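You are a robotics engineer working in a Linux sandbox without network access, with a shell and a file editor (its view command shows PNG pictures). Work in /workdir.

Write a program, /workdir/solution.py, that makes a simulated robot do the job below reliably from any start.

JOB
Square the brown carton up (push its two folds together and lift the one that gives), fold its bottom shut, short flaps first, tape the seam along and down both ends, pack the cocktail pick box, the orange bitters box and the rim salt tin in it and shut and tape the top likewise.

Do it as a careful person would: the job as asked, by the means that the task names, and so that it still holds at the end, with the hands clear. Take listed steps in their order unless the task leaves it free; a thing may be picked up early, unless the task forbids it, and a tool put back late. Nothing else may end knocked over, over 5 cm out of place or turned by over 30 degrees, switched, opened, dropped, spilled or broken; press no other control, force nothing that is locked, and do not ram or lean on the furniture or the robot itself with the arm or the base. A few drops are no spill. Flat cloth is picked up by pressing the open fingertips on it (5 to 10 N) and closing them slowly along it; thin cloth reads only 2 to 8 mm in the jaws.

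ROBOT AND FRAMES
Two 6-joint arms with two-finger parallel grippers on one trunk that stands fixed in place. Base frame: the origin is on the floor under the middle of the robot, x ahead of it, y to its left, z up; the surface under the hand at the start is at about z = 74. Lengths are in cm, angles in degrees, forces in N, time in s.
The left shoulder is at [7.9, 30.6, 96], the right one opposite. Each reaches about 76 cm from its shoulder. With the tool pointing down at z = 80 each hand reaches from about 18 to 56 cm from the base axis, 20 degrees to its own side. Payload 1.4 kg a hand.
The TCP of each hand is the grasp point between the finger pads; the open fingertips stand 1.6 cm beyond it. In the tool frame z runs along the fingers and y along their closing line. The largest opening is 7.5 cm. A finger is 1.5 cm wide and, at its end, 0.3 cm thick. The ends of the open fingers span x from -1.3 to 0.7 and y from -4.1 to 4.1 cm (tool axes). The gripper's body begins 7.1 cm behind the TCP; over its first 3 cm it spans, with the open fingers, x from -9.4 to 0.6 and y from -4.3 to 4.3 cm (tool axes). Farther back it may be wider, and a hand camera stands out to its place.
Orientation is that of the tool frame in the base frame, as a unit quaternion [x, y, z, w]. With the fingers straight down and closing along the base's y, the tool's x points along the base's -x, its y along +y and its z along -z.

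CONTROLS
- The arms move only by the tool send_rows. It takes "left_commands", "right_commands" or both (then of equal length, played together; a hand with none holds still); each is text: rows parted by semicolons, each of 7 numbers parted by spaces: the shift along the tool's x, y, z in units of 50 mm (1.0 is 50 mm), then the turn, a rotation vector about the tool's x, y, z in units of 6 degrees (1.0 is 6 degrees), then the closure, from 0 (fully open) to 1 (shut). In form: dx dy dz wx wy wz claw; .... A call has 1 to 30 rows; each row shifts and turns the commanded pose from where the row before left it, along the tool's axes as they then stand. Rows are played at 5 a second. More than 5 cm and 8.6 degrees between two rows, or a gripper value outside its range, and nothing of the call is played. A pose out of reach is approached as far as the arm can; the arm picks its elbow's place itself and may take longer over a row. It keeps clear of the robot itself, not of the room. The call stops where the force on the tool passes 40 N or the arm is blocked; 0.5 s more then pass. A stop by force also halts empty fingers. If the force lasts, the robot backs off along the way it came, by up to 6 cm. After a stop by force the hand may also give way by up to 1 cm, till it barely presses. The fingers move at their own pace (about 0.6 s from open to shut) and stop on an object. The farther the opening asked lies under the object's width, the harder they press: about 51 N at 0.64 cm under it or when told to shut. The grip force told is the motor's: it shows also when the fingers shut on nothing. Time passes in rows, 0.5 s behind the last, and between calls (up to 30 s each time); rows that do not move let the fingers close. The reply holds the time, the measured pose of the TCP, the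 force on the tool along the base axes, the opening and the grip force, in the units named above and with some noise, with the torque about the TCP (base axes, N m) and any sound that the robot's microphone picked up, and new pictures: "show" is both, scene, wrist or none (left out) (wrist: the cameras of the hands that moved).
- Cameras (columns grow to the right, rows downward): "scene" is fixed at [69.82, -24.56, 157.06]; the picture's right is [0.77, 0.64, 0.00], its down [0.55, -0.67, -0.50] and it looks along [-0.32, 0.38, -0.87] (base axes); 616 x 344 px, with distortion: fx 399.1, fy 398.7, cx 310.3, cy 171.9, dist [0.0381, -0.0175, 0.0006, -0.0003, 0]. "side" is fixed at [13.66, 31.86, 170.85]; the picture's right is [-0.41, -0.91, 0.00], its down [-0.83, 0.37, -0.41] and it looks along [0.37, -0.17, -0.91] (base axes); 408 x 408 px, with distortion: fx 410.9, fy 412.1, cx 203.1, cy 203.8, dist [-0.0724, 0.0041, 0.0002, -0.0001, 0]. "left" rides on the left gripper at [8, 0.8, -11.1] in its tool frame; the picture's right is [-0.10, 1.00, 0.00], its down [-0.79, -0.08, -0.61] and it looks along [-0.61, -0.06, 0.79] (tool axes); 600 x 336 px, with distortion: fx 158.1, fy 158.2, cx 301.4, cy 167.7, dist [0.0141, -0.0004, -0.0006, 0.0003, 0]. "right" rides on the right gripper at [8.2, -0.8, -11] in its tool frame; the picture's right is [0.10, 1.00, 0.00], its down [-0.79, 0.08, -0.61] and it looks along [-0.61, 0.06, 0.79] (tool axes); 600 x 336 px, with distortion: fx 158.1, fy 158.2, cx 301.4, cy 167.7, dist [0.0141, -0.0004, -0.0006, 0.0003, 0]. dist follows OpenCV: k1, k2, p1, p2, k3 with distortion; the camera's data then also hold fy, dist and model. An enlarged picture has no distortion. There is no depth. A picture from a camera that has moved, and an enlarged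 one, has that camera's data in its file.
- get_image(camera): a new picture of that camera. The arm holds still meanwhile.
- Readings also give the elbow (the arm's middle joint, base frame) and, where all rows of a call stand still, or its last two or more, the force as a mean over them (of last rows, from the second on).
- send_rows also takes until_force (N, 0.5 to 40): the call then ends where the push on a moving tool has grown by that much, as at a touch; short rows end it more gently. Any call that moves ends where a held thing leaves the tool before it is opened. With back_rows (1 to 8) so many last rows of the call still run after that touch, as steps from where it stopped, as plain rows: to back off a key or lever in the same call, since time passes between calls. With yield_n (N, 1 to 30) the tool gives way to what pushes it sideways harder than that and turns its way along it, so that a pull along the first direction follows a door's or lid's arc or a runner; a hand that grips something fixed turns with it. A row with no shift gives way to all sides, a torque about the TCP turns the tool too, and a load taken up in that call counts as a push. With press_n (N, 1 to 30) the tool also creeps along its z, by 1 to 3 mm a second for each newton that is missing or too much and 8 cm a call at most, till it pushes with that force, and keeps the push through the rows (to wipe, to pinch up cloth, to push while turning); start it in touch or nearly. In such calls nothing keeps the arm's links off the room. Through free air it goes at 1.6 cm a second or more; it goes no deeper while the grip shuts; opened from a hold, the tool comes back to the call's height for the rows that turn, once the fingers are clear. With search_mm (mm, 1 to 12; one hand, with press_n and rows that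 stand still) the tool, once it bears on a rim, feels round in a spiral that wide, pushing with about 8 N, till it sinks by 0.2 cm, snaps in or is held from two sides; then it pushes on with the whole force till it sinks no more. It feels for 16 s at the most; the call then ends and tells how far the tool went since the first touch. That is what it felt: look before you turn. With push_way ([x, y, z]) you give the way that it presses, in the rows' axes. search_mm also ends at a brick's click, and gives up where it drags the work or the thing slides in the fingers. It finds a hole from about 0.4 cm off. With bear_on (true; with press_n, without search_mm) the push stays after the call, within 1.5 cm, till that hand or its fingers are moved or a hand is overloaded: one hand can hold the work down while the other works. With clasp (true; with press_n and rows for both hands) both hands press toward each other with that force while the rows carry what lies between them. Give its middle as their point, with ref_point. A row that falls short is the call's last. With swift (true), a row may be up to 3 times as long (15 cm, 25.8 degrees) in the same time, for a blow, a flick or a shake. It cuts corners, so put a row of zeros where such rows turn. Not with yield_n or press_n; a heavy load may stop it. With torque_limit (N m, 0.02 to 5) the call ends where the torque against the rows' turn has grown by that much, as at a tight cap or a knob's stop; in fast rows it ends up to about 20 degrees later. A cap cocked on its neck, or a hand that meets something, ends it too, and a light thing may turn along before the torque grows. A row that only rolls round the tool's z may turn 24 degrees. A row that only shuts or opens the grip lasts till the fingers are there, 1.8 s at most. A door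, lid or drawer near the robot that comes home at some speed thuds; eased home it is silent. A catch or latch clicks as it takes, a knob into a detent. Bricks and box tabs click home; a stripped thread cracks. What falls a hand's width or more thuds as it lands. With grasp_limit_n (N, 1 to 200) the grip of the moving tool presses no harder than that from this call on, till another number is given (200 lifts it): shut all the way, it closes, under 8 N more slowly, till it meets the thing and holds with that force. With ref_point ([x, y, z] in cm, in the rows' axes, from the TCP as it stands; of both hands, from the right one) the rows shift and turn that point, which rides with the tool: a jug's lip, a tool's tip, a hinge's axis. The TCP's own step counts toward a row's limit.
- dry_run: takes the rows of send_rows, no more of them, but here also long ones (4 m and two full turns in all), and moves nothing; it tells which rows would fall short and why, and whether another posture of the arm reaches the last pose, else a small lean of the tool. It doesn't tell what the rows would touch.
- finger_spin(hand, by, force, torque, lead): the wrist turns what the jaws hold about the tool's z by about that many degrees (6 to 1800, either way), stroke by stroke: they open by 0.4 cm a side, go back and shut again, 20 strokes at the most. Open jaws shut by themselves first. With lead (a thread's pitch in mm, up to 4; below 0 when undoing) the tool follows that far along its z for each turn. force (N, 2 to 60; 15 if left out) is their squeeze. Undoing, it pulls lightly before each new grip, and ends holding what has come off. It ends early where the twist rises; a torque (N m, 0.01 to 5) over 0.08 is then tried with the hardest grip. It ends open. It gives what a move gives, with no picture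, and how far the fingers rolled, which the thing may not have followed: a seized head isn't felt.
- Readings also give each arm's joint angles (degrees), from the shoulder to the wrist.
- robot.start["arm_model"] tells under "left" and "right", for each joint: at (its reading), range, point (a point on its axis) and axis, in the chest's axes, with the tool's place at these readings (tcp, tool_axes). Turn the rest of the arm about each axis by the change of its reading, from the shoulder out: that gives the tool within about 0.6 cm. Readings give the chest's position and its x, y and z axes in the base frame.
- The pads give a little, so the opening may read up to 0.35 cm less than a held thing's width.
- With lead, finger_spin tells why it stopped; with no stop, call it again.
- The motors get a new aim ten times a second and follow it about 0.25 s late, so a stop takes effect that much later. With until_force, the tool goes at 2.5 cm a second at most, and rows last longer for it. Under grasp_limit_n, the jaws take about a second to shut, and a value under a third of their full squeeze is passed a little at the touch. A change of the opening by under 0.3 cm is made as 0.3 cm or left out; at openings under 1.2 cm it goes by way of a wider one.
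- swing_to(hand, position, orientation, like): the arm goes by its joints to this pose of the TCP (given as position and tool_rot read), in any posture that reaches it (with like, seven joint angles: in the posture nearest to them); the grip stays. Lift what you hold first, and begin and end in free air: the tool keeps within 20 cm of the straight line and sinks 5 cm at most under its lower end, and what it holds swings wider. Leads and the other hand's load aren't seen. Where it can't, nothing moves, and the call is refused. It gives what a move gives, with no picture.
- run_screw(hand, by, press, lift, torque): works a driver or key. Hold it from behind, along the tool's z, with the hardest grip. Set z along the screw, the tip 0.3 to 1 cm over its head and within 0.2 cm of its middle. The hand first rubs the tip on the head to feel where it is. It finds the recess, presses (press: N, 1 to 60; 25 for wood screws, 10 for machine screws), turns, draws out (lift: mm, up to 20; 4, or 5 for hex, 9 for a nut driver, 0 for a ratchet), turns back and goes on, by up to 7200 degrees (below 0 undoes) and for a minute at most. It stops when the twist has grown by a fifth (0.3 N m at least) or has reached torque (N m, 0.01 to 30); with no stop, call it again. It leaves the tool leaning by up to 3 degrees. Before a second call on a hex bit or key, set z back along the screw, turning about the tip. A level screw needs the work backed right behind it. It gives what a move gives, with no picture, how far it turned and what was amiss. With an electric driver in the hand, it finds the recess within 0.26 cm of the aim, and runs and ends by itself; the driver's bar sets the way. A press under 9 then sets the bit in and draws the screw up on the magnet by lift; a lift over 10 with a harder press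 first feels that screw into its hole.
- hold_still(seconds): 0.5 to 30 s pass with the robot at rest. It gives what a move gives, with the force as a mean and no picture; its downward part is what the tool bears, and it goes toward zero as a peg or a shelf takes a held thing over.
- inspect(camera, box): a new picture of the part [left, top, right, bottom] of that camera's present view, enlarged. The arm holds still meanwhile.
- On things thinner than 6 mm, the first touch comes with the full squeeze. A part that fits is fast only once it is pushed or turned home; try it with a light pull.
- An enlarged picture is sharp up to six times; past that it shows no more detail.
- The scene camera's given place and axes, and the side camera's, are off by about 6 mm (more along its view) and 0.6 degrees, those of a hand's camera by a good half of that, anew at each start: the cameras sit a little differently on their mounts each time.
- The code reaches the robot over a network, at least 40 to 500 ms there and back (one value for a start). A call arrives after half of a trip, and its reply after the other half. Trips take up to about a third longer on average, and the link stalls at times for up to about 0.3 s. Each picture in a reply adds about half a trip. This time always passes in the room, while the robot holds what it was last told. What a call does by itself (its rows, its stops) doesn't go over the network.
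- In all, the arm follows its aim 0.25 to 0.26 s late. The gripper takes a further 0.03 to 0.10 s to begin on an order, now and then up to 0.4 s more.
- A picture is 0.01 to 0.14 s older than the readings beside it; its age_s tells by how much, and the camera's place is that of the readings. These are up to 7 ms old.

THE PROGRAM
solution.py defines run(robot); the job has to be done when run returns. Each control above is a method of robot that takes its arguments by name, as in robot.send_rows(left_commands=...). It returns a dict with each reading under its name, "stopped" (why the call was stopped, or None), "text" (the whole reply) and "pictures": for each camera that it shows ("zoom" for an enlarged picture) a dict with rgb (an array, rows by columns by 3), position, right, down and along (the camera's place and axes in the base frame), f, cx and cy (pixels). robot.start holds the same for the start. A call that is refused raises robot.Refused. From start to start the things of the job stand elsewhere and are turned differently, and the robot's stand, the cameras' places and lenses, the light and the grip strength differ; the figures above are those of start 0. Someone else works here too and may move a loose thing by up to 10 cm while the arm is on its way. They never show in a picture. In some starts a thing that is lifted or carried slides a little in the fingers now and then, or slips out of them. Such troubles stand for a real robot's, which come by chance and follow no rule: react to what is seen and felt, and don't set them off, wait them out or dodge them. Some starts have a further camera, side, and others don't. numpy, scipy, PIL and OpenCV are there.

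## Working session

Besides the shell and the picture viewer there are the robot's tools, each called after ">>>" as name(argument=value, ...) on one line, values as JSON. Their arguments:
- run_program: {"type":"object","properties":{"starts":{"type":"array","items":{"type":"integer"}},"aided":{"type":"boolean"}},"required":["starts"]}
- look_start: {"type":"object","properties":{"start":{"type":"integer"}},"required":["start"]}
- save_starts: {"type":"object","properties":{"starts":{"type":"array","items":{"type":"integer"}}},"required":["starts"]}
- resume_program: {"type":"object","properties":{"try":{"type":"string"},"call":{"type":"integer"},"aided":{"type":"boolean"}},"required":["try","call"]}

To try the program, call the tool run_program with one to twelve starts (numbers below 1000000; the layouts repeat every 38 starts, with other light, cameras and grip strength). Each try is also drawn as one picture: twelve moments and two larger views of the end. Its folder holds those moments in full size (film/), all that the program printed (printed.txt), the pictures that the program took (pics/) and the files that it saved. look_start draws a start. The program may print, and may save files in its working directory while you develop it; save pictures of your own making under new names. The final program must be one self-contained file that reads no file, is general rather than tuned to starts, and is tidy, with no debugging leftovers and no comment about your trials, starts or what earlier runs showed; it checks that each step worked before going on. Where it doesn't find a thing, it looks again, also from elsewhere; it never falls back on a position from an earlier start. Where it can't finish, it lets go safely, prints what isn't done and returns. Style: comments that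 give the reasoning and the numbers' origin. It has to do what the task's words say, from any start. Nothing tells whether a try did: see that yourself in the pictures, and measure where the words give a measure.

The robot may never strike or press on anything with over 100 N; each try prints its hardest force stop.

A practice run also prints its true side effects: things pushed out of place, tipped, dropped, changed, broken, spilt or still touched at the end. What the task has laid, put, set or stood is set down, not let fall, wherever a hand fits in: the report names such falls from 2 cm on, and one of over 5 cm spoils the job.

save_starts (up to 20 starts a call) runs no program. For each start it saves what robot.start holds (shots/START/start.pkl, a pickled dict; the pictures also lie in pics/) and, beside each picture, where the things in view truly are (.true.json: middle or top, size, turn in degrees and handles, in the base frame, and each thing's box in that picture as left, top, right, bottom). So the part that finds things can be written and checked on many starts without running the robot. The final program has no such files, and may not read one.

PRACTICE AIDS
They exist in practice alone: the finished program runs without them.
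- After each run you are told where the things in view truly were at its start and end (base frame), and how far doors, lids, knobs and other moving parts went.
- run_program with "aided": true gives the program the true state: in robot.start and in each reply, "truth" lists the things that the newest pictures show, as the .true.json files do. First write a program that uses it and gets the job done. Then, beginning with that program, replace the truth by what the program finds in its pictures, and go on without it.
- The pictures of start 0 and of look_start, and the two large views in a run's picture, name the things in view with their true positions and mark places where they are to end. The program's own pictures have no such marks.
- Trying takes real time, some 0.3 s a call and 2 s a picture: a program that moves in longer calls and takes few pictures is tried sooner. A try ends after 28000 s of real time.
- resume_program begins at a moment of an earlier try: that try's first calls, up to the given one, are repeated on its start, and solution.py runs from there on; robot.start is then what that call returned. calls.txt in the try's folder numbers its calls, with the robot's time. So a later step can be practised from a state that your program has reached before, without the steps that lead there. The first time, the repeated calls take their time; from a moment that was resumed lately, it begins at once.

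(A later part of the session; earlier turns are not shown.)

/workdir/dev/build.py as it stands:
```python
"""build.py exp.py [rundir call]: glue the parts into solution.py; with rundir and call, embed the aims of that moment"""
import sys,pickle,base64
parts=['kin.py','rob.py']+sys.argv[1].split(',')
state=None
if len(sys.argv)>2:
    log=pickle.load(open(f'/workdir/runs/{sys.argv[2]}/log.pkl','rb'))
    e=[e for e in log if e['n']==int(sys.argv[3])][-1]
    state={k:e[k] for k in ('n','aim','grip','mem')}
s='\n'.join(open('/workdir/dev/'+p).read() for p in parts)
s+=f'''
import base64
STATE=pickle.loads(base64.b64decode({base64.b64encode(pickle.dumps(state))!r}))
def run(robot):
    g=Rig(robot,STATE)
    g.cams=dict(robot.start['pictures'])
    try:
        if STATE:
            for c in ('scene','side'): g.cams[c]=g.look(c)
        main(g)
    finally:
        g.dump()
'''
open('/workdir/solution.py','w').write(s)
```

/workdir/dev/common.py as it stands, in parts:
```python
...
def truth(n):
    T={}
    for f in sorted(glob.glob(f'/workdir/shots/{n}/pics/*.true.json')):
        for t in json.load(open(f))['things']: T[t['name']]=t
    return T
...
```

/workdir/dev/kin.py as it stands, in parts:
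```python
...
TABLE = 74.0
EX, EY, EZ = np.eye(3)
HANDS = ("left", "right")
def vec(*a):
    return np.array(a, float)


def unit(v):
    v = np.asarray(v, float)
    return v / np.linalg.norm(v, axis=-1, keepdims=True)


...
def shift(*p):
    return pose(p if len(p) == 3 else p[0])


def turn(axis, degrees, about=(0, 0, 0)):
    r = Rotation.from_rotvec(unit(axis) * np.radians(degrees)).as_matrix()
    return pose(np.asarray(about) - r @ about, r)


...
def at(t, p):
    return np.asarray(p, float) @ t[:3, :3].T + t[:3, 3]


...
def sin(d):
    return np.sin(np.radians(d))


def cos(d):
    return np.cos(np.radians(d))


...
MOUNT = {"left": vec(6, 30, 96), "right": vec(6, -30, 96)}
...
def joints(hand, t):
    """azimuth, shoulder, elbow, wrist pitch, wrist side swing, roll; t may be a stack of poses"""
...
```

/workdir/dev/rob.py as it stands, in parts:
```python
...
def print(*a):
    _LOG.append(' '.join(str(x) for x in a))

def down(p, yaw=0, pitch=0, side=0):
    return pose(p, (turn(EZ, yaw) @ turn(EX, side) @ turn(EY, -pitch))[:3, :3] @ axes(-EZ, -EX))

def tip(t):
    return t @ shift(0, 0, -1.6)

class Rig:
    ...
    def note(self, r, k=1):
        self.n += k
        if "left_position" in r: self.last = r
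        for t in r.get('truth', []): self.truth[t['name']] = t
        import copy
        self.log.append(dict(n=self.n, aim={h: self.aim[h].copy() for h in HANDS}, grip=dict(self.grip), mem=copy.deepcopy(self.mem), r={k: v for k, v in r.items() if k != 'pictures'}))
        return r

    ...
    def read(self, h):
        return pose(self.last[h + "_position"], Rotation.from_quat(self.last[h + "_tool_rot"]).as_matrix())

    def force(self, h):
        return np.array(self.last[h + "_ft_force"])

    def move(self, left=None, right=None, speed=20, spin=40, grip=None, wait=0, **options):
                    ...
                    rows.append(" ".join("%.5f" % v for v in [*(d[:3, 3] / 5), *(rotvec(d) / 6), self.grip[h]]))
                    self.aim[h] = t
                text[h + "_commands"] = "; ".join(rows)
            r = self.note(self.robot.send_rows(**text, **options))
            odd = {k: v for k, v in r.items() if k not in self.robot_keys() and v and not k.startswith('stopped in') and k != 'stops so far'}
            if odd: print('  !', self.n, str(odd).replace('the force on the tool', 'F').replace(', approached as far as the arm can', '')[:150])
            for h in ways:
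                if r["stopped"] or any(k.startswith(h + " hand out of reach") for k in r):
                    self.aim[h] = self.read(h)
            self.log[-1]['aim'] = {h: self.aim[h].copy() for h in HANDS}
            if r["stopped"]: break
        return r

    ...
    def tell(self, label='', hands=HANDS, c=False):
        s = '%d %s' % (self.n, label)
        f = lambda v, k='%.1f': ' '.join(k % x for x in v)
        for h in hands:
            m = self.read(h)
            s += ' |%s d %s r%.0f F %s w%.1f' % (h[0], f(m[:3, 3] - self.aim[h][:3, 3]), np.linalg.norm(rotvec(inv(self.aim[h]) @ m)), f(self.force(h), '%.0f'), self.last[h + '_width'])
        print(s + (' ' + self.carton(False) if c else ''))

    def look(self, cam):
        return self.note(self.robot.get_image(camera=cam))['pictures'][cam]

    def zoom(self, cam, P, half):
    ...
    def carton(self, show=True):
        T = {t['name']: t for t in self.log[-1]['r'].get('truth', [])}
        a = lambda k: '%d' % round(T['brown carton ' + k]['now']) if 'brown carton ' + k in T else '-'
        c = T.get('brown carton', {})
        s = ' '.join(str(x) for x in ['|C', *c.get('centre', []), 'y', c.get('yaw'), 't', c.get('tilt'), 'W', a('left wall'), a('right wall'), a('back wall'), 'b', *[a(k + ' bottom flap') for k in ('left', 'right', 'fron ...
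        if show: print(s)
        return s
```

View /workdir/view/p.png

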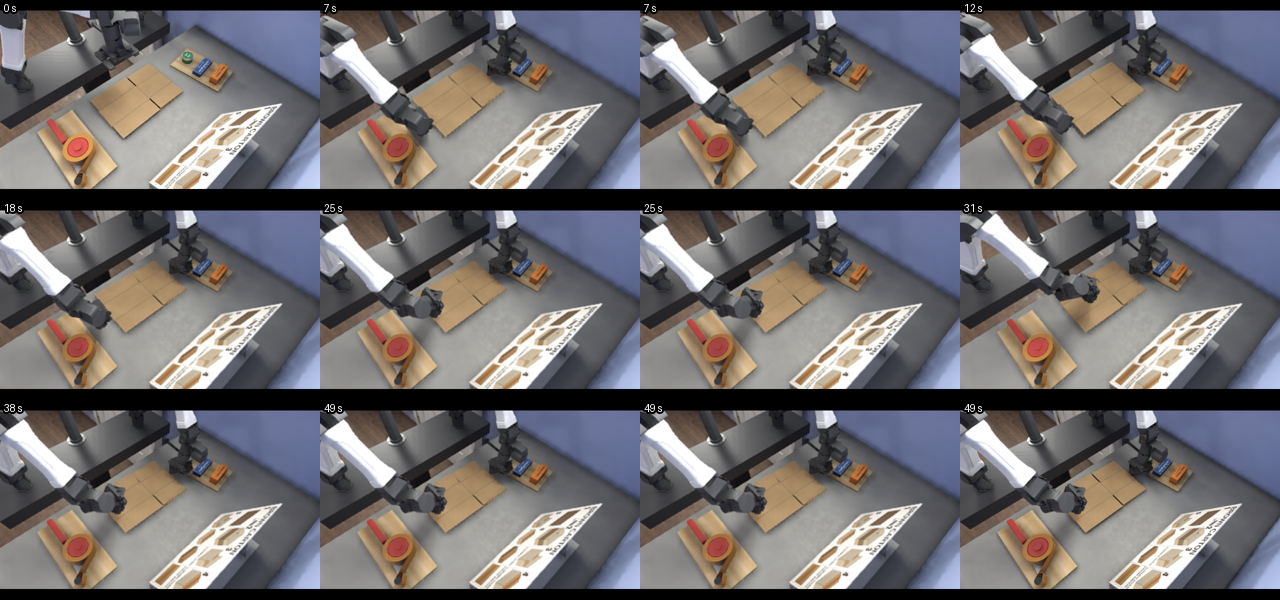

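```bash
cd /workdir/dev; cat >> kin.py <<'E'


def chain(hand, q):
    """tool pose, and a point and the direction of every joint's axis"""
    t, points, ways = shift(MOUNT[hand]), [], []
    for step, axis, a in (((0, 0, 0), EZ, q[0]), ((2, 0, 0), EY, q[1]), ((0, 0, 26.4), EY, q[2]), ((-6, 0, 24.5), EY, q[3]), ((0, 0, 7.4), -EX, q[4]), ((0, 0, 0), EZ, q[5])):
        t = t @ shift(step)
        points.append(t[:3, 3])
        ways.append(t[:3, :3] @ axis)
        t = t @ turn(axis, a)
    return t @ shift(4.4, 0, 16.63), np.array(points), np.array(ways)
E
python3 -c "
from kin import *
import pickle
np.set_printoptions(precision=2,suppress=True,linewidth=200)
D=[];T=[]
for run,n in (('005_start4',24),('006_start21',11),('007_start21',10)):
  for e in pickle.load(open('../runs/%s/log.pkl'%run,'rb'))[1:n+1]:
    r=e['r']
    for h in HANDS:
      j=r[h+'_joint angles'];s=-1 if h=='left' else 1
      q=vec(s*j[0],j[1],j[3],j[4],-s*(j[5]-90),s*j[6])
      t,P,A=chain(h,q)
      assert np.abs(t[:3,3]-r[h+'_position']).max()<.3
      tau=(A*(np.cross(t[:3,3]-P,r[h+'_ft_force'])/100+r[h+'_wrist_torque'])).sum(1)
      D.append(q-joints(h,e['aim'][h]));T.append(tau)
D=np.array(D);T=np.array(T)
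for k in range(6):
    a=np.polyfit(D[:,k],T[:,k],1);print(k,a[0]*57.3,'Nm/rad',np.corrcoef(D[:,k],T[:,k])[0,1],D[:,k].min(),D[:,k].max())
from common import *
for k,t in truth(4).items():
    if 'pivot' in t: print(k[13:],(turn(EZ,-4.1)[:3,:3]@(np.array(t['pivot'])-[36.4,1.4,74])),(turn(EZ,-4.1)[:3,:3]@(np.array(t['centre'])-[36.4,1.4,74])))
"
```

```text
0 250.17045290317415 Nm/rad 0.9088821287388962 -1.1526925886553876 0.9756495202438167
1 216.80238933466646 Nm/rad 0.8425662738971331 -1.4279688360478104 0.42010924666294613
2 130.87905027002586 Nm/rad 0.4731536920283722 -0.7153081445626697 0.6902507557826567
3 11.461891922922169 Nm/rad 0.6338763979456384 -1.3234242338792175 6.7897057158780925
4 12.720492489945913 Nm/rad 0.9828689238917027 -13.92635384504593 13.371687817935669
5 9.305490220491205 Nm/rad 0.969737813938654 -5.621520136105765 4.300206805441629
front bottom flap [-5.12 -0.03  0.2 ] [-8.93 -0.06  0.2 ]
left bottom flap [-4.7   2.94  0.8 ] [-8.51  3.02  0.8 ]
back bottom flap [ -5.09 -15.07   1.1 ] [ -8.9 -15.    1.1]
left wall [-0.02 -4.51  0.9 ] [0.02 3.01 0.8 ]
back wall [ -0.03 -25.56   0.9 ] [  0.02 -15.04   1.1 ]
right bottom flap [ -4.7  -18.01   0.4 ] [ -8.51 -18.04   0.4 ]
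right wall [ -0.05 -10.52   0.3 ] [  0.01 -18.05   0.4 ]
left top flap [4.62 2.98 0.8 ] [8.54 3.   0.8 ]
front top flap [ 5.11 -0.07  0.2 ] [ 8.92 -0.04  0.2 ]
back top flap [  5.04 -15.     1.1 ] [  8.85 -15.07   1.1 ]
right top flap [  4.62 -18.08   0.4 ] [  8.43 -18.05   0.4 ]
```

```bash
cd /workdir/dev; cat >> kin.py <<'E'


STIFF = vec(260, 260, 260, 12, 12, 10)


def loaded(hand, t, force, point=(0, 0, 1.6)):
    """the pose to command so that the tool stays at t while its point pushes with force"""
    q = joints(hand, t)
    _, points, ways = chain(hand, q)
    torque = (ways * np.cross(at(t, point) - points, force)).sum(1) / 100
    return chain(hand, q + np.degrees(torque / STIFF))[0]
E
cat >> rob.py <<'E'

    def wall(self):
        return self.truth['brown carton left wall']['now']
E
cat > e2.py <<'E'
def main(g):
    c = g.truth['brown carton']
    F = shift(c['centre'][0], c['centre'][1], TABLE) @ turn(EZ, c['yaw'] + 90)
    Lp = lambda y, z, s=25: F @ tip(down((0, y, z), side=-s))
    Rp = lambda y, z, s=25: F @ tip(down((0, y, z), side=s))
    g.move(left=Lp(11.5, 6), right=Rp(-27.5, 6), grip={'left': 1, 'right': 1})
    for sl, sr, hr in [(45, 45, .6), (45, 45, .3), (45, 0, .3), (0, 45, .6), (0, 0, .3), (20, 20, .3), (45, 20, .8)]:
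        c = g.truth['brown carton']
        F = shift(c['centre'][0], c['centre'][1], TABLE) @ turn(EZ, c['yaw'] + 90)
        g.move(left=Lp(11.5, 2, sl), right=Rp(-27, 2, sr))
        g.move(left=Lp(11.2, -.1, sl), right=Rp(-27, -.4, sr), speed=5, wait=2)
        zl, zr = [at(g.read(h), (0, 0, 1.6))[2] - TABLE for h in HANDS]
        g.tell('== %d %d %.1f table %.2f %.2f' % (sl, sr, hr, zl, zr))
        g.move(right=[Rp(-27, zr + hr, sr), Rp(-25, zr + hr, sr)], speed=4, wait=1)
        for f in (5, 12, 20, 28):
            g.move(left=loaded('left', Lp(11.2, zl, sl), -f * F[:3, 1] - 4 * EZ), right=loaded('right', Rp(-25, zr + hr, sr), f * F[:3, 1]), speed=4, spin=15, wait=2)
            g.tell('f%d h%.2f' % (f, at(g.read('right'), (0, 0, 1.6))[2] - TABLE - zr), c=1)
            if f == 12 and sl == 45 and hr == .6:
                g.zoom('left', at(F, (0, 11, .5)), 3); g.zoom('right', at(F, (0, -25, .5)), 3); g.look('scene')
            if g.wall() > 4: break
        g.move(left=Lp(11.2, zl, sl), right=Rp(-26, zr + hr, sr), speed=8)
        g.move(left=Lp(11.5, 2, sl), right=Rp(-27, 2, sr))
        if g.wall() > 3: break
    g.carton()
E
python3 build.py e2.py
```

```text
(no output)
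```

>>> run_program(starts=[21], aided=true)

```text
start 21: the program ran to its end; ended at 113 s after 69 calls; force stops 3, the hardest at 60 N; side effects: none; picture: runs/008_start21/film.png
truly, at the start (base frame, cm): brown carton middle [34.8, 12.3, 74.2], turned -90.0 degrees; cocktail pick box middle [43.9, 40.0, 76.0], turned -80.0 degrees; brown carton inside top [30.3, 12.3, 81.8], turned -90.0 degrees; orange bitters box middle [52.8, 41.5, 76.9], turned -80.0 degrees; rim salt tin middle [34.7, 38.4, 76.8], turned -80.0 degrees; brown carton back bottom flap middle [25.9, -2.7, 75.1], turned to 0.0 degrees (shut 90.0, open 0.0); brown carton back wall middle [34.8, -2.7, 75.1], turned to 178.0 degrees (shut 90.0, open 0.0); brown carton front bottom flap middle [25.9, 12.3, 74.2], turned to 0.0 degrees (shut 90.0, open 0.0); brown carton left bottom flap middle [26.3, 15.3, 74.8], turned to 0.0 degrees (shut 90.0, open 0.0); brown carton left wall middle [34.8, 15.3, 74.8], turned to 2.0 degrees (shut 90.0, open 0.0); brown carton back top flap middle [43.7, -2.7, 75.1], turned to 0.0 degrees (shut 90.0, open 0.0); brown carton front top flap middle [43.7, 12.3, 74.2], turned to 0.0 degrees (shut 90.0, open 0.0); brown carton left top flap middle [43.3, 15.3, 74.8], turned to 0.0 degrees (shut 90.0, open 0.0); red tape gun middle [37.3, -28.9, 77.8], turned 0.0 degrees; tape gun board middle [37.8, -29.2, 74.4], turned -90.0 degrees; gift board middle [43.4, 39.9, 74.4], turned -80.0 degrees
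truly, at the end (base frame, cm): brown carton middle [35.4, 13.0, 74.2], turned -92.0 degrees; cocktail pick box middle [43.9, 40.0, 76.0], turned -80.0 degrees; brown carton inside top [31.0, 13.1, 81.8], turned -92.0 degrees; orange bitters box middle [52.8, 41.5, 76.9], turned -80.0 degrees; rim salt tin middle [34.7, 38.4, 76.8], turned -80.0 degrees; brown carton left wall middle [35.6, 16.0, 74.8], turned to 2.0 degrees (shut 90.0, open 0.0); brown carton right wall middle [34.7, -5.1, 74.4], turned to 2.0 degrees (shut 90.0, open 0.0); brown carton left bottom flap middle [27.1, 16.3, 74.8], turned to 0.0 degrees (shut 90.0, open 0.0); brown carton left top flap middle [44.1, 15.6, 74.8], turned to 0.0 degrees (shut 90.0, open 0.0); brown carton back wall middle [34.8, -2.0, 75.1], turned to 178.0 degrees (shut 90.0, open 0.0); brown carton right bottom flap middle [26.2, -4.7, 74.4], turned to -0.0 degrees (shut 90.0, open 0.0); brown carton front bottom flap middle [26.6, 13.3, 74.2], turned to 0.1 degrees (shut 90.0, open 0.0); tape gun board middle [37.7, -29.4, 74.4], turned -90.0 degrees; brown carton front top flap middle [44.3, 12.6, 74.2], turned to 0.2 degrees (shut 90.0, open 0.0); brown carton back top flap middle [43.7, -2.4, 75.1], turned to 0.0 degrees (shut 90.0, open 0.0); brown carton back bottom flap middle [25.9, -1.7, 75.1], turned to 0.0 degrees (shut 90.0, open 0.0)
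truly, parts that move: brown carton back bottom flap turns from 90 (shut) to 0 (open) degrees: 0 at the start, 0 to 0 on the way, 0 at the end; brown carton back wall turns from 90 (shut) to 0 (open) degrees: 178 at the start, 177.6 to 178 on the way, 178 at the end; brown carton front bottom flap turns from 90 (shut) to 0 (open) degrees: 0 at the start, 0 to 0.2 on the way, 0.1 at the end; brown carton left bottom flap turns from 90 (shut) to 0 (open) degrees: 0 at the start, 0 to 0 on the way, 0 at the end; brown carton left wall turns from 90 (shut) to 0 (open) degrees: 2 at the start, 2 to 2.4 on the way, 2 at the end; brown carton back top flap turns from 90 (shut) to 0 (open) degrees: 0 at the start, 0 to 0 on the way, 0 at the end; brown carton front top flap turns from 90 (shut) to 0 (open) degrees: 0 at the start, 0 to 0.2 on the way, 0.2 at the end; brown carton left top flap turns from 90 (shut) to 0 (open) degrees: 0 at the start, 0 to 0 on the way, 0 at the end
```

```bash
/workdir/dev/F zoom 2 | sed 's/ b 0 .*//'
```

```text
/workdir/runs/008_start21
3 == 45 45 0.6 table 0.51 2.66 |l d -0.1 0.2 0.6 r1 F 0 10 15 w0.0 |r d -0.1 1.8 2.9 r8 F -6 3 35 w0.0
5 f5 h1.14 |l d -0.2 0.4 0.1 r1 F 2 9 8 w0.0 |r d -0.2 -0.1 -0.2 r1 F -1 -0 -1 w0.0 |C 34.8 12.3 74.2 y -90.0 t 0 W 2 - 178
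6 f12 h2.28 |l d -0.1 0.2 -0.1 r0 F -1 0 2 w0.0 |r d -0.2 -0.2 -0.1 r1 F -1 -1 -0 w0.0 |C 34.8 11.8 74.2 y -90.0 t 0 W 2 - 178
12 f20 h3.54 |l d -0.1 0.1 -0.2 r1 F -0 0 0 w0.0 |r d -0.1 -0.2 -0.2 r1 F 2 -1 -0 w0.0 |C 34.8 11.8 74.2 y -90.0 t 0 W 2 2 178
13 f28 h5.08 |l d -0.1 0.1 -0.2 r1 F -1 0 0 w0.0 |r d 0.0 -0.1 -0.1 r0 F 0 -0 -1 w0.0 |C 34.8 11.8 74.2 y -90.0 t 0 W 2 2 178
17 == 45 45 0.3 table 0.55 1.50 |l d 0.0 -0.0 0.6 r1 F 1 8 11 w0.0 |r d -0.2 0.9 1.8 r5 F -4 1 29 w0.0
19 f5 h0.80 |l d -0.1 0.2 0.1 r1 F 2 7 5 w0.0 |r d -0.1 -0.2 -0.2 r1 F -1 0 -0 w0.0 |C 34.8 11.8 74.2 y -90.0 t 0 W 2 2 178
20 f12 h1.96 |l d -0.1 -0.0 -0.2 r0 F 1 2 -0 w0.0 |r d -0.1 -0.1 -0.2 r0 F -0 -0 0 w0.0 |C 34.8 11.2 74.2 y -90.0 t 0 W 2 2 178
21 f20 h3.19 |l d -0.1 0.1 -0.2 r1 F 0 1 1 w0.0 |r d -0.2 -0.1 -0.3 r1 F 0 -1 -1 w0.0 |C 34.8 11.2 74.2 y -90.0 t 0 W 2 2 178
22 f28 h4.64 |l d -0.2 0.1 -0.2 r1 F -1 0 -1 w0.0 |r d -0.2 -0.0 -0.2 r1 F 1 -2 -0 w0.0 |C 34.8 11.2 74.2 y -90.0 t 0 W 2 2 178
26 == 45 0 0.3 table 0.55 -0.09 |l d -0.1 -0.1 0.6 r1 F 1 8 13 w0.0 |r d -0.1 0.1 0.3 r0 F 1 0 11 w0.0
28 f5 h0.29 |l d -0.1 0.2 0.1 r1 F -2 8 6 w0.0 |r d -0.6 -1.8 -0.1 r5 F 2 -5 -1 w0.0 |C 34.8 11.9 74.2 y -90.0 t 0 W 2 2 178
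29 f12 h0.36 |l d -0.0 1.3 -0.9 r5 F -2 14 5 w0.0 |r d -1.3 -4.1 -0.5 r12 F 0 -15 -1 w0.0 |C 34.8 11.9 74.3 y -90.0 t 0 W 2 2 178
30 f20 h0.44 |l d 0.1 2.5 -2.1 r10 F 2 22 5 w0.0 |r d -2.1 -6.8 -1.3 r19 F 1 -21 -0 w0.0 |C 34.8 12.0 74.3 y -90.0 t 0 W 2 2 178
31 f28 h0.48 |l d 0.3 3.6 -3.4 r15 F -2 27 2 w0.0 |r d -2.6 -9.2 -2.5 r26 F -1 -28 0 w0.0 |C 34.9 12.0 74.3 y -90.0 t 0 W 2 2 178
35 == 0 45 0.6 table 0.03 0.01 |l d -0.1 -0.0 0.1 r0 F -0 1 1 w0.0 |r d -0.2 0.2 0.4 r1 F 1 0 4 w0.0
37 f5 h0.66 |l d -0.4 1.3 0.1 r4 F 2 4 5 w0.0 |r d -0.2 -0.7 -0.6 r2 F -2 -5 0 w0.0 |C 35.0 12.3 74.2 y -91.0 t 0 W 2 2 178
38 f12 h0.73 |l d -0.5 3.2 -0.2 r9 F -0 11 3 w0.0 |r d -0.3 -1.6 -1.6 r6 F 2 -14 2 w0.0 |C 35.1 12.3 74.2 y -91.0 t 0 W 2 2 178
39 f20 h0.82 |l d -0.8 5.5 -0.8 r16 F 3 19 2 w0.0 |r d -0.3 -2.5 -2.7 r11 F 1 -21 -2 w0.0 |C 35.1 12.3 74.2 y -92.0 t 0 W 2 2 178
40 f28 h0.98 |l d -1.0 7.7 -1.7 r23 F -1 27 2 w0.0 |r d -0.2 -3.2 -3.8 r15 F -2 -27 -1 w0.0 |C 35.1 12.4 74.2 y -92.0 t 0 W 2 2 178
44 == 0 0 0.3 table 0.08 -0.02 |l d -0.1 -0.1 0.2 r0 F -0 1 1 w0.0 |r d -0.2 0.1 0.4 r1 F -0 -0 9 w0.0
46 f5 h0.49 |l d -0.5 1.4 0.1 r4 F -0 6 4 w0.0 |r d -0.8 -1.9 0.0 r6 F -1 -6 1 w0.0 |C 35.1 12.4 74.2 y -92.0 t 0 W 2 2 178
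47 f12 h0.49 |l d -0.7 3.5 -0.2 r10 F 2 12 6 w0.0 |r d -1.6 -4.3 -0.4 r12 F -3 -13 1 w0.0 |C 35.2 12.5 74.2 y -92.0 t 0 W 2 2 178
48 f20 h0.52 |l d -0.9 5.7 -0.8 r17 F 2 22 4 w0.0 |r d -2.5 -7.0 -1.4 r19 F -1 -20 4 w0.0 |C 35.2 12.5 74.2 y -92.0 t 0 W 2 2 178
  ! 49 {'stopped': 'stopped in row 6 (left hand): the arm was blocked (hand on something outside); the commanded pose is now the measured one'}
49 f28 h0.57 |l d 0.0 0.0 0.0 r0 F -0 0 0 w0.0 |r d 0.0 0.0 0.0 r0 F 0 -0 -1 w0.0 |C 35.3 12.5 74.2 y -92.0 t 0 W 2 2 178
53 == 20 20 0.3 table 0.21 -0.07 |l d 0.2 -0.8 0.3 r3 F 0 3 11 w0.0 |r d 0.6 1.1 0.3 r3 F -1 -2 5 w0.0
55 f5 h0.08 |l d 0.1 0.2 -0.1 r0 F -1 7 5 w0.0 |r d -0.1 -1.7 -0.8 r5 F 2 -14 6 w0.0 |C 35.4 12.1 74.3 y -92.0 t 1 W 2 2 178
56 f12 h0.15 |l d 0.2 1.9 -0.8 r6 F 1 14 8 w0.0 |r d -0.6 -3.5 -1.7 r10 F 3 -20 7 w0.0 |C 35.4 12.1 74.3 y -92.0 t 1 W 2 2 178
57 f20 h0.21 |l d 0.4 3.7 -1.9 r12 F 2 22 7 w0.0 |r d -1.0 -5.3 -2.9 r17 F -4 -26 4 w0.0 |C 35.4 12.1 74.3 y -92.0 t 1 W 2 2 178
58 f28 h0.28 |l d 0.6 5.4 -3.2 r18 F 0 31 8 w0.0 |r d -1.3 -7.0 -4.4 r22 F -5 -34 3 w0.0 |C 35.4 12.1 74.3 y -92.0 t 1 W 2 2 178
  ! 62 {'stopped': 'stopped in row 5 (right hand): F passed its limit at 40 N (the readings are from after the stop); the commanded pose is now the measured 
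62 == 45 20 0.8 table 0.39 0.86 |l d 0.0 0.0 0.0 r0 F -0 2 5 w0.0 |r d 0.0 0.0 0.0 r0 F 1 1 6 w0.0
  ! 64 {'stopped': 'stopped in row 6 (left hand): F passed its limit at 49 N (the readings are from after the stop); the commanded pose is now the measured o
64 f5 h1.02 |l d 0.0 0.0 0.0 r0 F -0 2 6 w0.0 |r d 0.0 0.0 0.0 r0 F -2 -0 1 w0.0 |C 35.4 12.1 74.2 y -92.0 t 0 W 2 2 178
  ! 65 {'stopped': 'stopped in row 7 (left hand): F passed its limit at 60 N (the readings are from after the stop); the commanded pose is now the measured o
65 f12 h1.70 |l d 0.0 0.0 0.0 r0 F 0 -1 3 w0.0 |r d 0.0 0.0 0.0 r0 F -1 -1 1 w0.0 |C 35.4 12.1 74.2 y -92.0 t 0 W 2 2 178
66 f20 h3.55 |l d -0.5 0.4 -0.4 r2 F 1 1 0 w0.0 |r d -0.2 -0.3 -0.3 r1 F -1 -1 -0 w0.0 |C 35.4 12.1 74.2 y -92.0 t 0 W 2 2 178
67 f28 h5.22 |l d -0.4 0.4 -0.5 r2 F 2 1 -1 w0.0 |r d -0.2 -0.2 -0.2 r1 F -1 -1 -0 w0.0 |C 35.4 12.1 74.2 y -92.0 t 0 W 2 2 178
|C 35.4 13.0 74.2 y -92.0 t 0 W 2 2 178
2
```

View /workdir/view/p.png

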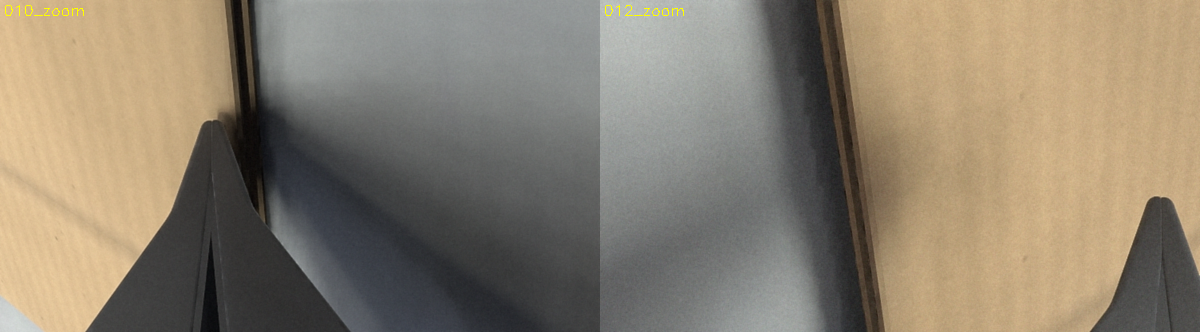

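```bash
cd /workdir/dev; python3 - <<'E'
s=open('kin.py').read()
s=s.replace("def loaded(hand, t, force, point=(0, 0, 1.6)):","def loaded(hand, t, force, point=(0, 0, 1.6), moment=(0, 0, 0)):")
s=s.replace("torque = (ways * np.cross(at(t, point) - points, force)).sum(1) / 100","torque = (ways * (np.cross(at(t, point) - points, force) / 100 + moment)).sum(1)")
open('kin.py','w').write(s)
s=open('rob.py').read()
s=s.replace("                    self.aim[h] = self.read(h)\n","                    self.aim[h] = loaded(h, self.read(h), -self.force(h), (0, 0, 0), -np.array(r[h + '_wrist_torque']))\n")
s=s.replace("'W', a('left wall'), a('right wall'), a('back wall'),","'W', T.get('brown carton left wall', T.get('brown carton right wall', {})).get('now'),")
open('rob.py','w').write(s)
E
cat > e2.py <<'E'
def main(g):
    c = g.truth['brown carton']
    F = shift(c['centre'][0], c['centre'][1], TABLE) @ turn(EZ, c['yaw'] + 90)
    Lp = lambda y, z, s=33: F @ tip(down((0, y, z), side=-s))
    Rp = lambda y, z, s=33: F @ tip(down((0, y, z), side=s))
    g.move(left=Lp(11.5, 6), right=Rp(-27.5, 6), grip={'left': 1, 'right': 1})
    for hl, hr, who in [(0, .6, 'r'), (0, .6, 'l'), (0, .8, 'r'), (0, .4, 'r'), (.25, .6, 'r'), (.25, .8, 'l')]:
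        c = g.truth['brown carton']
        F = shift(c['centre'][0], c['centre'][1], TABLE) @ turn(EZ, c['yaw'] + 90)
        g.move(left=Lp(11.5, 2), right=Rp(-26.7, 2))
        g.move(left=Lp(11.2, -.1), right=Rp(-26.7, -.4), speed=5, wait=2)
        zl, zr = [at(g.read(h), (0, 0, 1.6))[2] - TABLE for h in HANDS]
        print('==', hl, hr, who, 'table %.2f %.2f' % (zl, zr))
        g.move(left=[Lp(11.2, zl + hl)] * 2, right=[Rp(-26.7, zr + hr), Rp(-25.3, zr + hr)], speed=4, wait=1)
        for f, up in ((6, 0), (15, 0), (15, 3), (27, 3), (27, 6), (4, 0)):
            ul, ur = (up, 0) if who == 'l' else (0, up)
            way = unit(F[:3, 1] * 36 + EZ * (ul - ur))
            g.move(left=loaded('left', Lp(11.2, zl + hl + ul), -f * way), right=loaded('right', Rp(-25.3, zr + hr + ur), f * way), speed=4, spin=15, wait=1)
            print('f%d up%d' % (f, up), 'h %.2f %.2f' % tuple(at(g.read(h), (0, 0, 1.6))[2] - TABLE - z for h, z in zip(HANDS, (zl, zr))), g.force('right').round(), g.carton(False)[:44])
            if g.wall() > 4: break
        if g.wall() > 4: break
        g.move(left=Lp(11.5, zl + .3), right=Rp(-26.5, zr + hr), speed=8)
        g.move(left=Lp(11.5, 2), right=Rp(-26.7, 2))
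    g.carton()
E
python3 build.py e2.py
```

```text
(no output)
```

>>> run_program(starts=[21], aided=true)

```text
start 21: the program ran to its end; ended at 12 s after 7 calls; force stops 0; side effects: carton is still touched; carton right is still touched; carton back is still touched; carton left is still touched; picture: runs/009_start21/film.png
truly, at the start (base frame, cm): brown carton middle [34.8, 12.3, 74.2], turned -90.0 degrees; cocktail pick box middle [43.9, 40.0, 76.0], turned -80.0 degrees; brown carton inside top [30.3, 12.3, 81.8], turned -90.0 degrees; orange bitters box middle [52.8, 41.5, 76.9], turned -80.0 degrees; rim salt tin middle [34.7, 38.4, 76.8], turned -80.0 degrees; brown carton back bottom flap middle [25.9, -2.7, 75.1], turned to 0.0 degrees (shut 90.0, open 0.0); brown carton back wall middle [34.8, -2.7, 75.1], turned to 178.0 degrees (shut 90.0, open 0.0); brown carton front bottom flap middle [25.9, 12.3, 74.2], turned to 0.0 degrees (shut 90.0, open 0.0); brown carton left bottom flap middle [26.3, 15.3, 74.8], turned to 0.0 degrees (shut 90.0, open 0.0); brown carton left wall middle [34.8, 15.3, 74.8], turned to 2.0 degrees (shut 90.0, open 0.0); brown carton back top flap middle [43.7, -2.7, 75.1], turned to 0.0 degrees (shut 90.0, open 0.0); brown carton front top flap middle [43.7, 12.3, 74.2], turned to 0.0 degrees (shut 90.0, open 0.0); brown carton left top flap middle [43.3, 15.3, 74.8], turned to 0.0 degrees (shut 90.0, open 0.0); red tape gun middle [37.3, -28.9, 77.8], turned 0.0 degrees; tape gun board middle [37.8, -29.2, 74.4], turned -90.0 degrees; gift board middle [43.4, 39.9, 74.4], turned -80.0 degrees
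truly, at the end (base frame, cm): brown carton middle [35.0, 12.6, 74.2], turned -90.0 degrees; cocktail pick box middle [43.9, 40.0, 76.0], turned -80.0 degrees; brown carton inside top [30.5, 12.6, 81.8], turned -90.0 degrees; orange bitters box middle [52.8, 41.5, 76.9], turned -80.0 degrees; rim salt tin middle [34.7, 38.4, 76.8], turned -80.0 degrees; brown carton left wall middle [35.0, 15.8, 76.2], turned to 12.6 degrees (shut 90.0, open 0.0); brown carton right wall middle [34.9, -5.3, 75.8], turned to 12.6 degrees (shut 90.0, open 0.0); brown carton back wall middle [34.9, -2.0, 77.8], turned to 167.4 degrees (shut 90.0, open 0.0); brown carton left bottom flap middle [26.5, 15.8, 76.2], turned to 0.0 degrees (shut 90.0, open 0.0); brown carton left top flap middle [43.5, 15.8, 76.2], turned to 0.0 degrees (shut 90.0, open 0.0); brown carton right bottom flap middle [26.4, -5.3, 75.8], turned to -0.0 degrees (shut 90.0, open 0.0); brown carton right top flap middle [43.4, -5.3, 75.8], turned to -0.0 degrees (shut 90.0, open 0.0); brown carton front bottom flap middle [26.1, 12.6, 74.2], turned to 0.1 degrees (shut 90.0, open 0.0); brown carton back bottom flap middle [26.1, -2.0, 77.8], turned to 0.0 degrees (shut 90.0, open 0.0); brown carton back top flap middle [43.8, -2.1, 77.8], turned to 0.0 degrees (shut 90.0, open 0.0); brown carton front top flap middle [43.8, 12.6, 74.2], turned to 0.0 degrees (shut 90.0, open 0.0)
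truly, parts that move: brown carton back bottom flap turns from 90 (shut) to 0 (open) degrees: 0 at the start, 0 to 0 on the way, 0 at the end; brown carton back wall turns from 90 (shut) to 0 (open) degrees: 178 at the start, 167.4 to 178 on the way, 167.4 at the end; brown carton front bottom flap turns from 90 (shut) to 0 (open) degrees: 0 at the start, 0 to 0.1 on the way, 0.1 at the end; brown carton left bottom flap turns from 90 (shut) to 0 (open) degrees: 0 at the start, 0 to 0 on the way, 0 at the end; brown carton left wall turns from 90 (shut) to 0 (open) degrees: 2 at the start, 2 to 12.6 on the way, 12.6 at the end; brown carton back top flap turns from 90 (shut) to 0 (open) degrees: 0 at the start, 0 to 0 on the way, 0 at the end; brown carton front top flap turns from 90 (shut) to 0 (open) degrees: 0 at the start, 0 to 0 on the way, 0 at the end; brown carton left top flap turns from 90 (shut) to 0 (open) degrees: 0 at the start, 0 to 0 on the way, 0 at the end
```

```bash
/workdir/dev/F
```

```text
/workdir/runs/009_start21
== 0 0.6 r table 0.34 -0.07
f6 up0 h 0.35 0.88 [ 0. -4. -2.] |C 34.8 12.8 74.2 y -90.0 t 0 W 2.0 b 0 - 0 
f15 up0 h 0.47 0.91 [ -0. -14.   1.] |C 35.0 12.8 74.2 y -90.0 t 0 W 2.0 b 0 - 0 
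f15 up3 h 0.47 3.63 [ -1. -11.  -1.] |C 35.0 12.6 74.2 y -90.0 t 0 W 12.6 b 0 - 0
|C 35.0 12.6 74.2 y -90.0 t 0 W 12.6 b 0 - 0 0 t 0 - 0 0
```

```bash
cd /workdir/dev
cat > e3.py <<'E'
def main(g):
    c = g.truth['brown carton']
    F = shift(c['centre'][0], c['centre'][1], TABLE) @ turn(EZ, c['yaw'] + 90)
    Lp = lambda y, z, s=33: F @ tip(down((0, y, z), side=-s))
    Rp = lambda y, z, s=33: F @ tip(down((0, y, z), side=s))
    for r, a in [(14.5, 22), (14.2, 35), (13.5, 45), (12, 60), (11, 75), (11, 90), (11, 60), (11, 40), (11, 75), (11, 105), (11, 120), (11, 130), (11, 100), (11, 70)]:
        g.move(left=Lp(11.2, .45, 33 + min(a, 90) / 6), right=Rp(-10.5 - r * cos(a), .3 + r * sin(a), min(33 + a / 3, 60)), speed=5, wait=1); g.tell('a%d' % a, ['right'], c=1)
    g.note(g.robot.hold_still(seconds=10)); g.carton()
E
python3 build.py e3.py 009_start21 7
```

```text
(no output)
```

>>> resume_program(try="009_start21", call=7, aided=true)

```text
start 21: the program ran to its end; ended at 48 s after 17 calls; force stops 0; side effects: carton is still touched; carton right is still touched; picture: runs/010_start21/film.png
truly, at the start (base frame, cm): brown carton middle [34.8, 12.3, 74.2], turned -90.0 degrees; cocktail pick box middle [43.9, 40.0, 76.0], turned -80.0 degrees; brown carton inside top [30.3, 12.3, 81.8], turned -90.0 degrees; orange bitters box middle [52.8, 41.5, 76.9], turned -80.0 degrees; rim salt tin middle [34.7, 38.4, 76.8], turned -80.0 degrees; brown carton back bottom flap middle [25.9, -2.7, 75.1], turned to 0.0 degrees (shut 90.0, open 0.0); brown carton back wall middle [34.8, -2.7, 75.1], turned to 178.0 degrees (shut 90.0, open 0.0); brown carton front bottom flap middle [25.9, 12.3, 74.2], turned to 0.0 degrees (shut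 90.0, open 0.0); brown carton left bottom flap middle [26.3, 15.3, 74.8], turned to 0.0 degrees (shut 90.0, open 0.0); brown carton left wall middle [34.8, 15.3, 74.8], turned to 2.0 degrees (shut 90.0, open 0.0); brown carton back top flap middle [43.7, -2.7, 75.1], turned to 0.0 degrees (shut 90.0, open 0.0); brown carton front top flap middle [43.7, 12.3, 74.2], turned to 0.0 degrees (shut 90.0, open 0.0); brown carton left top flap middle [43.3, 15.3, 74.8], turned to 0.0 degrees (shut 90.0, open 0.0); red tape gun middle [37.3, -28.9, 77.8], turned 0.0 degrees; tape gun board middle [37.8, -29.2, 74.4], turned -90.0 degrees; gift board middle [43.4, 39.9, 74.4], turned -80.0 degrees
truly, at the end (base frame, cm): brown carton middle [35.4, 14.1, 77.3], turned -89.0 degrees; cocktail pick box middle [43.9, 40.0, 76.0], turned -80.0 degrees; brown carton inside top [30.9, 16.3, 84.6], turned -89.0 degrees; orange bitters box middle [52.8, 41.5, 76.9], turned -80.0 degrees; brown carton right wall middle [35.7, -1.3, 85.8], turned to 27.4 degrees (shut 90.0, open 0.0); brown carton back wall middle [35.6, 3.6, 88.3], turned to 152.6 degrees (shut 90.0, open 0.0); brown carton right bottom flap middle [27.2, -1.5, 85.8], turned to -0.0 degrees (shut 90.0, open 0.0); brown carton left wall middle [35.3, 19.0, 79.8], turned to 27.4 degrees (shut 90.0, open 0.0); brown carton right top flap middle [44.2, -1.1, 85.8], turned to 0.3 degrees (shut 90.0, open 0.0); brown carton back bottom flap middle [26.7, 3.4, 88.3], turned to 0.0 degrees (shut 90.0, open 0.0); brown carton left bottom flap middle [26.8, 18.8, 79.8], turned to 0.0 degrees (shut 90.0, open 0.0); brown carton left top flap middle [43.8, 19.2, 79.8], turned to 0.0 degrees (shut 90.0, open 0.0); brown carton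 back top flap middle [44.5, 3.8, 88.3], turned to 0.0 degrees (shut 90.0, open 0.0); brown carton front bottom flap middle [26.5, 13.9, 77.3], turned to 0.1 degrees (shut 90.0, open 0.0); brown carton front top flap middle [44.3, 14.3, 77.3], turned to 0.0 degrees (shut 90.0, open 0.0); gift board middle [43.4, 39.9, 74.4], turned -80.0 degrees
truly, parts that move: brown carton back bottom flap turns from 90 (shut) to 0 (open) degrees: 0 at the start, 0 to 0 on the way, 0 at the end; brown carton back wall turns from 90 (shut) to 0 (open) degrees: 178 at the start, 118.2 to 178 on the way, 152.6 at the end; brown carton front bottom flap turns from 90 (shut) to 0 (open) degrees: 0 at the start, 0 to 0.1 on the way, 0.1 at the end; brown carton left bottom flap turns from 90 (shut) to 0 (open) degrees: 0 at the start, 0 to 0 on the way, 0 at the end; brown carton left wall turns from 90 (shut) to 0 (open) degrees: 2 at the start, 2 to 61.8 on the way, 27.4 at the end; brown carton back top flap turns from 90 (shut) to 0 (open) degrees: 0 at the start, 0 to 0 on the way, 0 at the end; brown carton front top flap turns from 90 (shut) to 0 (open) degrees: 0 at the start, 0 to 0 on the way, 0 at the end; brown carton left top flap turns from 90 (shut) to 0 (open) degrees: 0 at the start, 0 to 0 on the way, 0 at the end
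```

```bash
/workdir/dev/F
```

```text
/workdir/runs/010_start21
10 a22 |r d -0.0 -0.4 -0.6 r2 F 0 -1 -2 w0.0 |C 35.0 13.3 75.2 y -90.0 t 6 W 5.2 b 0 0 0 0 t 0 0 0 0
11 a35 |r d 0.0 -1.2 -1.1 r4 F 2 -8 0 w0.0 |C 35.1 13.8 75.8 y -90.0 t 9 W 5.2 b 0 0 0 0 t 0 0 0 0
12 a45 |r d -0.2 -1.1 -0.8 r3 F -0 -9 3 w0.0 |C 35.0 13.9 74.2 y -91.0 t 0 W 35.8 b 0 0 0 0 t 0 0 0 0
13 a60 |r d -0.2 0.1 1.8 r5 F -0 -12 16 w0.0 |C 35.1 14.6 74.2 y -91.0 t 0 W 58.8 b 0 0 0 0 t 0 0 0 0
14 a75 |r d 0.0 0.2 0.6 r2 F -1 -2 -0 w0.0 |C 35.3 14.6 75.2 y -90.0 t 4 W 61.8 b 0 0 0 0 t 0 0 0 0
15 a90 |r d -0.1 -0.2 -0.1 r0 F 2 -2 1 w0.0 |C 35.2 14.9 77.3 y -91.0 t 16 W 47.0 b 0 0 0 0 t 0 0 0 0
16 a60 |r d -0.1 0.0 -0.1 r1 F 1 -1 -2 w0.0 |C 35.2 14.1 76.1 y -90.0 t 11 W 36.0 b 0 0 0 0 t 0 0 0 0
17 a40 |r d -0.0 0.1 -0.0 r0 F -0 -0 1 w0.0 |C 35.2 13.9 74.9 y -91.0 t 4 W 36.0 b 0 0 0 0 t 0 0 0 0
18 a75 |r d 0.1 -0.2 -0.2 r1 F 1 -1 0 w0.0 |C 35.2 14.1 76.4 y -91.0 t 12 W 43.9 b 0 0 0 0 t 0 0 0 0
19 a105 |r d -0.3 -0.3 -0.0 r0 F -2 -2 1 w0.0 |C 35.1 15.0 79.0 y -92.0 t 27 W 31.8 b 0 0 0 0 t 0 0 0 0
20 a120 |r d -0.3 -0.7 1.0 r2 F -2 -23 14 w0.0 |C 35.2 15.5 79.9 y -91.0 t 33 W 21.5 b 0 0 0 0 t 0 0 0 0
21 a130 |r d -0.3 -0.2 0.1 r0 F -2 -2 1 w0.0 |C 35.3 15.5 80.0 y -90.0 t 33 W 26.7 b 0 0 0 0 t 0 0 0 0
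22 a100 |r d 0.1 0.1 -0.3 r1 F 2 1 -2 w0.0 |C 35.4 14.7 79.0 y -89.0 t 28 W 25.8 b 0 0 0 0 t 0 0 0 0
23 a70 |r d 0.1 -0.1 -0.2 r1 F 2 0 -1 w0.0 |C 35.4 14.1 77.3 y -89.0 t 17 W 27.3 b 0 0 0 0 t 0 0 0 0
|C 35.4 14.1 77.3 y -89.0 t 17 W 27.4 b 0 0 0 0 t 0 0 0 0
```

```bash
cd /workdir/dev; cat > e3.py <<'E'
def main(g):
    c = g.truth['brown carton']
    F = shift(c['centre'][0], c['centre'][1], TABLE) @ turn(EZ, c['yaw'] + 90)
    def pair(th, f):
        a, b = max(th - 90, 0), min(th, 90)
        A = vec(0, -10.5 + 21 * cos(a), .35 + 21 * sin(a)); C = vec(0, -10.5 - 15 * cos(b), .35 + 15 * sin(b))
        way = F[:3, :3] @ unit(A - C)
        return (loaded('left', F @ tip(down(A + [0, .4, 0.1], side=-33 - min(th, 90) / 12)), -f * way), loaded('right', F @ tip(down(C + [0, -.2, -.1], side=33)), f * way))
    for th, f in [(20, 8), (35, 6), (50, 4), (70, 3), (90, 3), (100, 3), (110, 3), (120, 3), (130, 3), (130, 0), (120, 0), (110, 0), (100, 0), (90, 0)]:
        l, r = pair(th, f)
        g.move(left=l, right=r, speed=5, wait=1); g.tell('a%d' % th, c=1)
    g.move(left=shift(0, 2, 1) @ l, right=shift(0, -6, 2) @ r, speed=5); g.carton()
    g.note(g.robot.hold_still(seconds=20)); g.carton()
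E
python3 build.py e3.py 009_start21 7
```

```text
(no output)
```

>>> resume_program(try="009_start21", call=7, aided=true)

```text
start 21: the program ran to its end; ended at 59 s after 18 calls; force stops 0; side effects: none; picture: runs/011_start21/film.png
truly, at the start (base frame, cm): brown carton middle [34.8, 12.3, 74.2], turned -90.0 degrees; cocktail pick box middle [43.9, 40.0, 76.0], turned -80.0 degrees; brown carton inside top [30.3, 12.3, 81.8], turned -90.0 degrees; orange bitters box middle [52.8, 41.5, 76.9], turned -80.0 degrees; rim salt tin middle [34.7, 38.4, 76.8], turned -80.0 degrees; brown carton back bottom flap middle [25.9, -2.7, 75.1], turned to 0.0 degrees (shut 90.0, open 0.0); brown carton back wall middle [34.8, -2.7, 75.1], turned to 178.0 degrees (shut 90.0, open 0.0); brown carton front bottom flap middle [25.9, 12.3, 74.2], turned to 0.0 degrees (shut 90.0, open 0.0); brown carton left bottom flap middle [26.3, 15.3, 74.8], turned to 0.0 degrees (shut 90.0, open 0.0); brown carton left wall middle [34.8, 15.3, 74.8], turned to 2.0 degrees (shut 90.0, open 0.0); brown carton back top flap middle [43.7, -2.7, 75.1], turned to 0.0 degrees (shut 90.0, open 0.0); brown carton front top flap middle [43.7, 12.3, 74.2], turned to 0.0 degrees (shut 90.0, open 0.0); brown carton left top flap middle [43.3, 15.3, 74.8], turned to 0.0 degrees (shut 90.0, open 0.0); red tape gun middle [37.3, -28.9, 77.8], turned 0.0 degrees; tape gun board middle [37.8, -29.2, 74.4], turned -90.0 degrees; gift board middle [43.4, 39.9, 74.4], turned -80.0 degrees
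truly, at the end (base frame, cm): brown carton middle [35.2, 12.8, 74.2], turned -92.0 degrees; cocktail pick box middle [43.9, 40.0, 76.0], turned -80.0 degrees; brown carton inside top [30.7, 12.9, 81.8], turned -92.0 degrees; orange bitters box middle [52.8, 41.5, 76.9], turned -80.0 degrees; rim salt tin middle [34.7, 38.4, 76.8], turned -80.0 degrees; brown carton left wall middle [35.4, 21.7, 81.7], turned to 76.6 degrees (shut 90.0, open 0.0); brown carton left bottom flap middle [26.9, 22.0, 81.7], turned to 0.0 degrees (shut 90.0, open 0.0); brown carton left top flap middle [43.9, 21.5, 81.7], turned to 0.0 degrees (shut 90.0, open 0.0); brown carton right wall middle [34.8, 0.4, 81.6], turned to 76.6 degrees (shut 90.0, open 0.0); brown carton back wall middle [35.1, 9.3, 89.1], turned to 103.4 degrees (shut 90.0, open 0.0); brown carton right top flap middle [43.3, 0.1, 81.6], turned to -0.0 degrees (shut 90.0, open 0.0); brown carton right bottom flap middle [26.3, 0.6, 81.6], turned to -0.0 degrees (shut 90.0, open 0.0); brown carton front bottom flap middle [26.3, 13.0, 74.2], turned to 0.1 degrees (shut 90.0, open 0.0); gift board middle [43.4, 39.9, 74.4], turned -80.0 degrees; brown carton front top flap middle [44.0, 12.5, 74.2], turned to 0.0 degrees (shut 90.0, open 0.0); brown carton back top flap middle [43.9, 9.1, 89.1], turned to 0.0 degrees (shut 90.0, open 0.0)
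truly, parts that move: brown carton back bottom flap turns from 90 (shut) to 0 (open) degrees: 0 at the start, 0 to 0 on the way, 0 at the end; brown carton back wall turns from 90 (shut) to 0 (open) degrees: 178 at the start, 48.6 to 178 on the way, 103.4 at the end; brown carton front bottom flap turns from 90 (shut) to 0 (open) degrees: 0 at the start, 0 to 0.1 on the way, 0.1 at the end; brown carton left bottom flap turns from 90 (shut) to 0 (open) degrees: 0 at the start, 0 to 0 on the way, 0 at the end; brown carton left wall turns from 90 (shut) to 0 (open) degrees: 2 at the start, 2 to 131.4 on the way, 76.6 at the end; brown carton back top flap turns from 90 (shut) to 0 (open) degrees: 0 at the start, 0 to 0 on the way, 0 at the end; brown carton front top flap turns from 90 (shut) to 0 (open) degrees: 0 at the start, 0 to 0 on the way, 0 at the end; brown carton left top flap turns from 90 (shut) to 0 (open) degrees: 0 at the start, 0 to 0 on the way, 0 at the end
```

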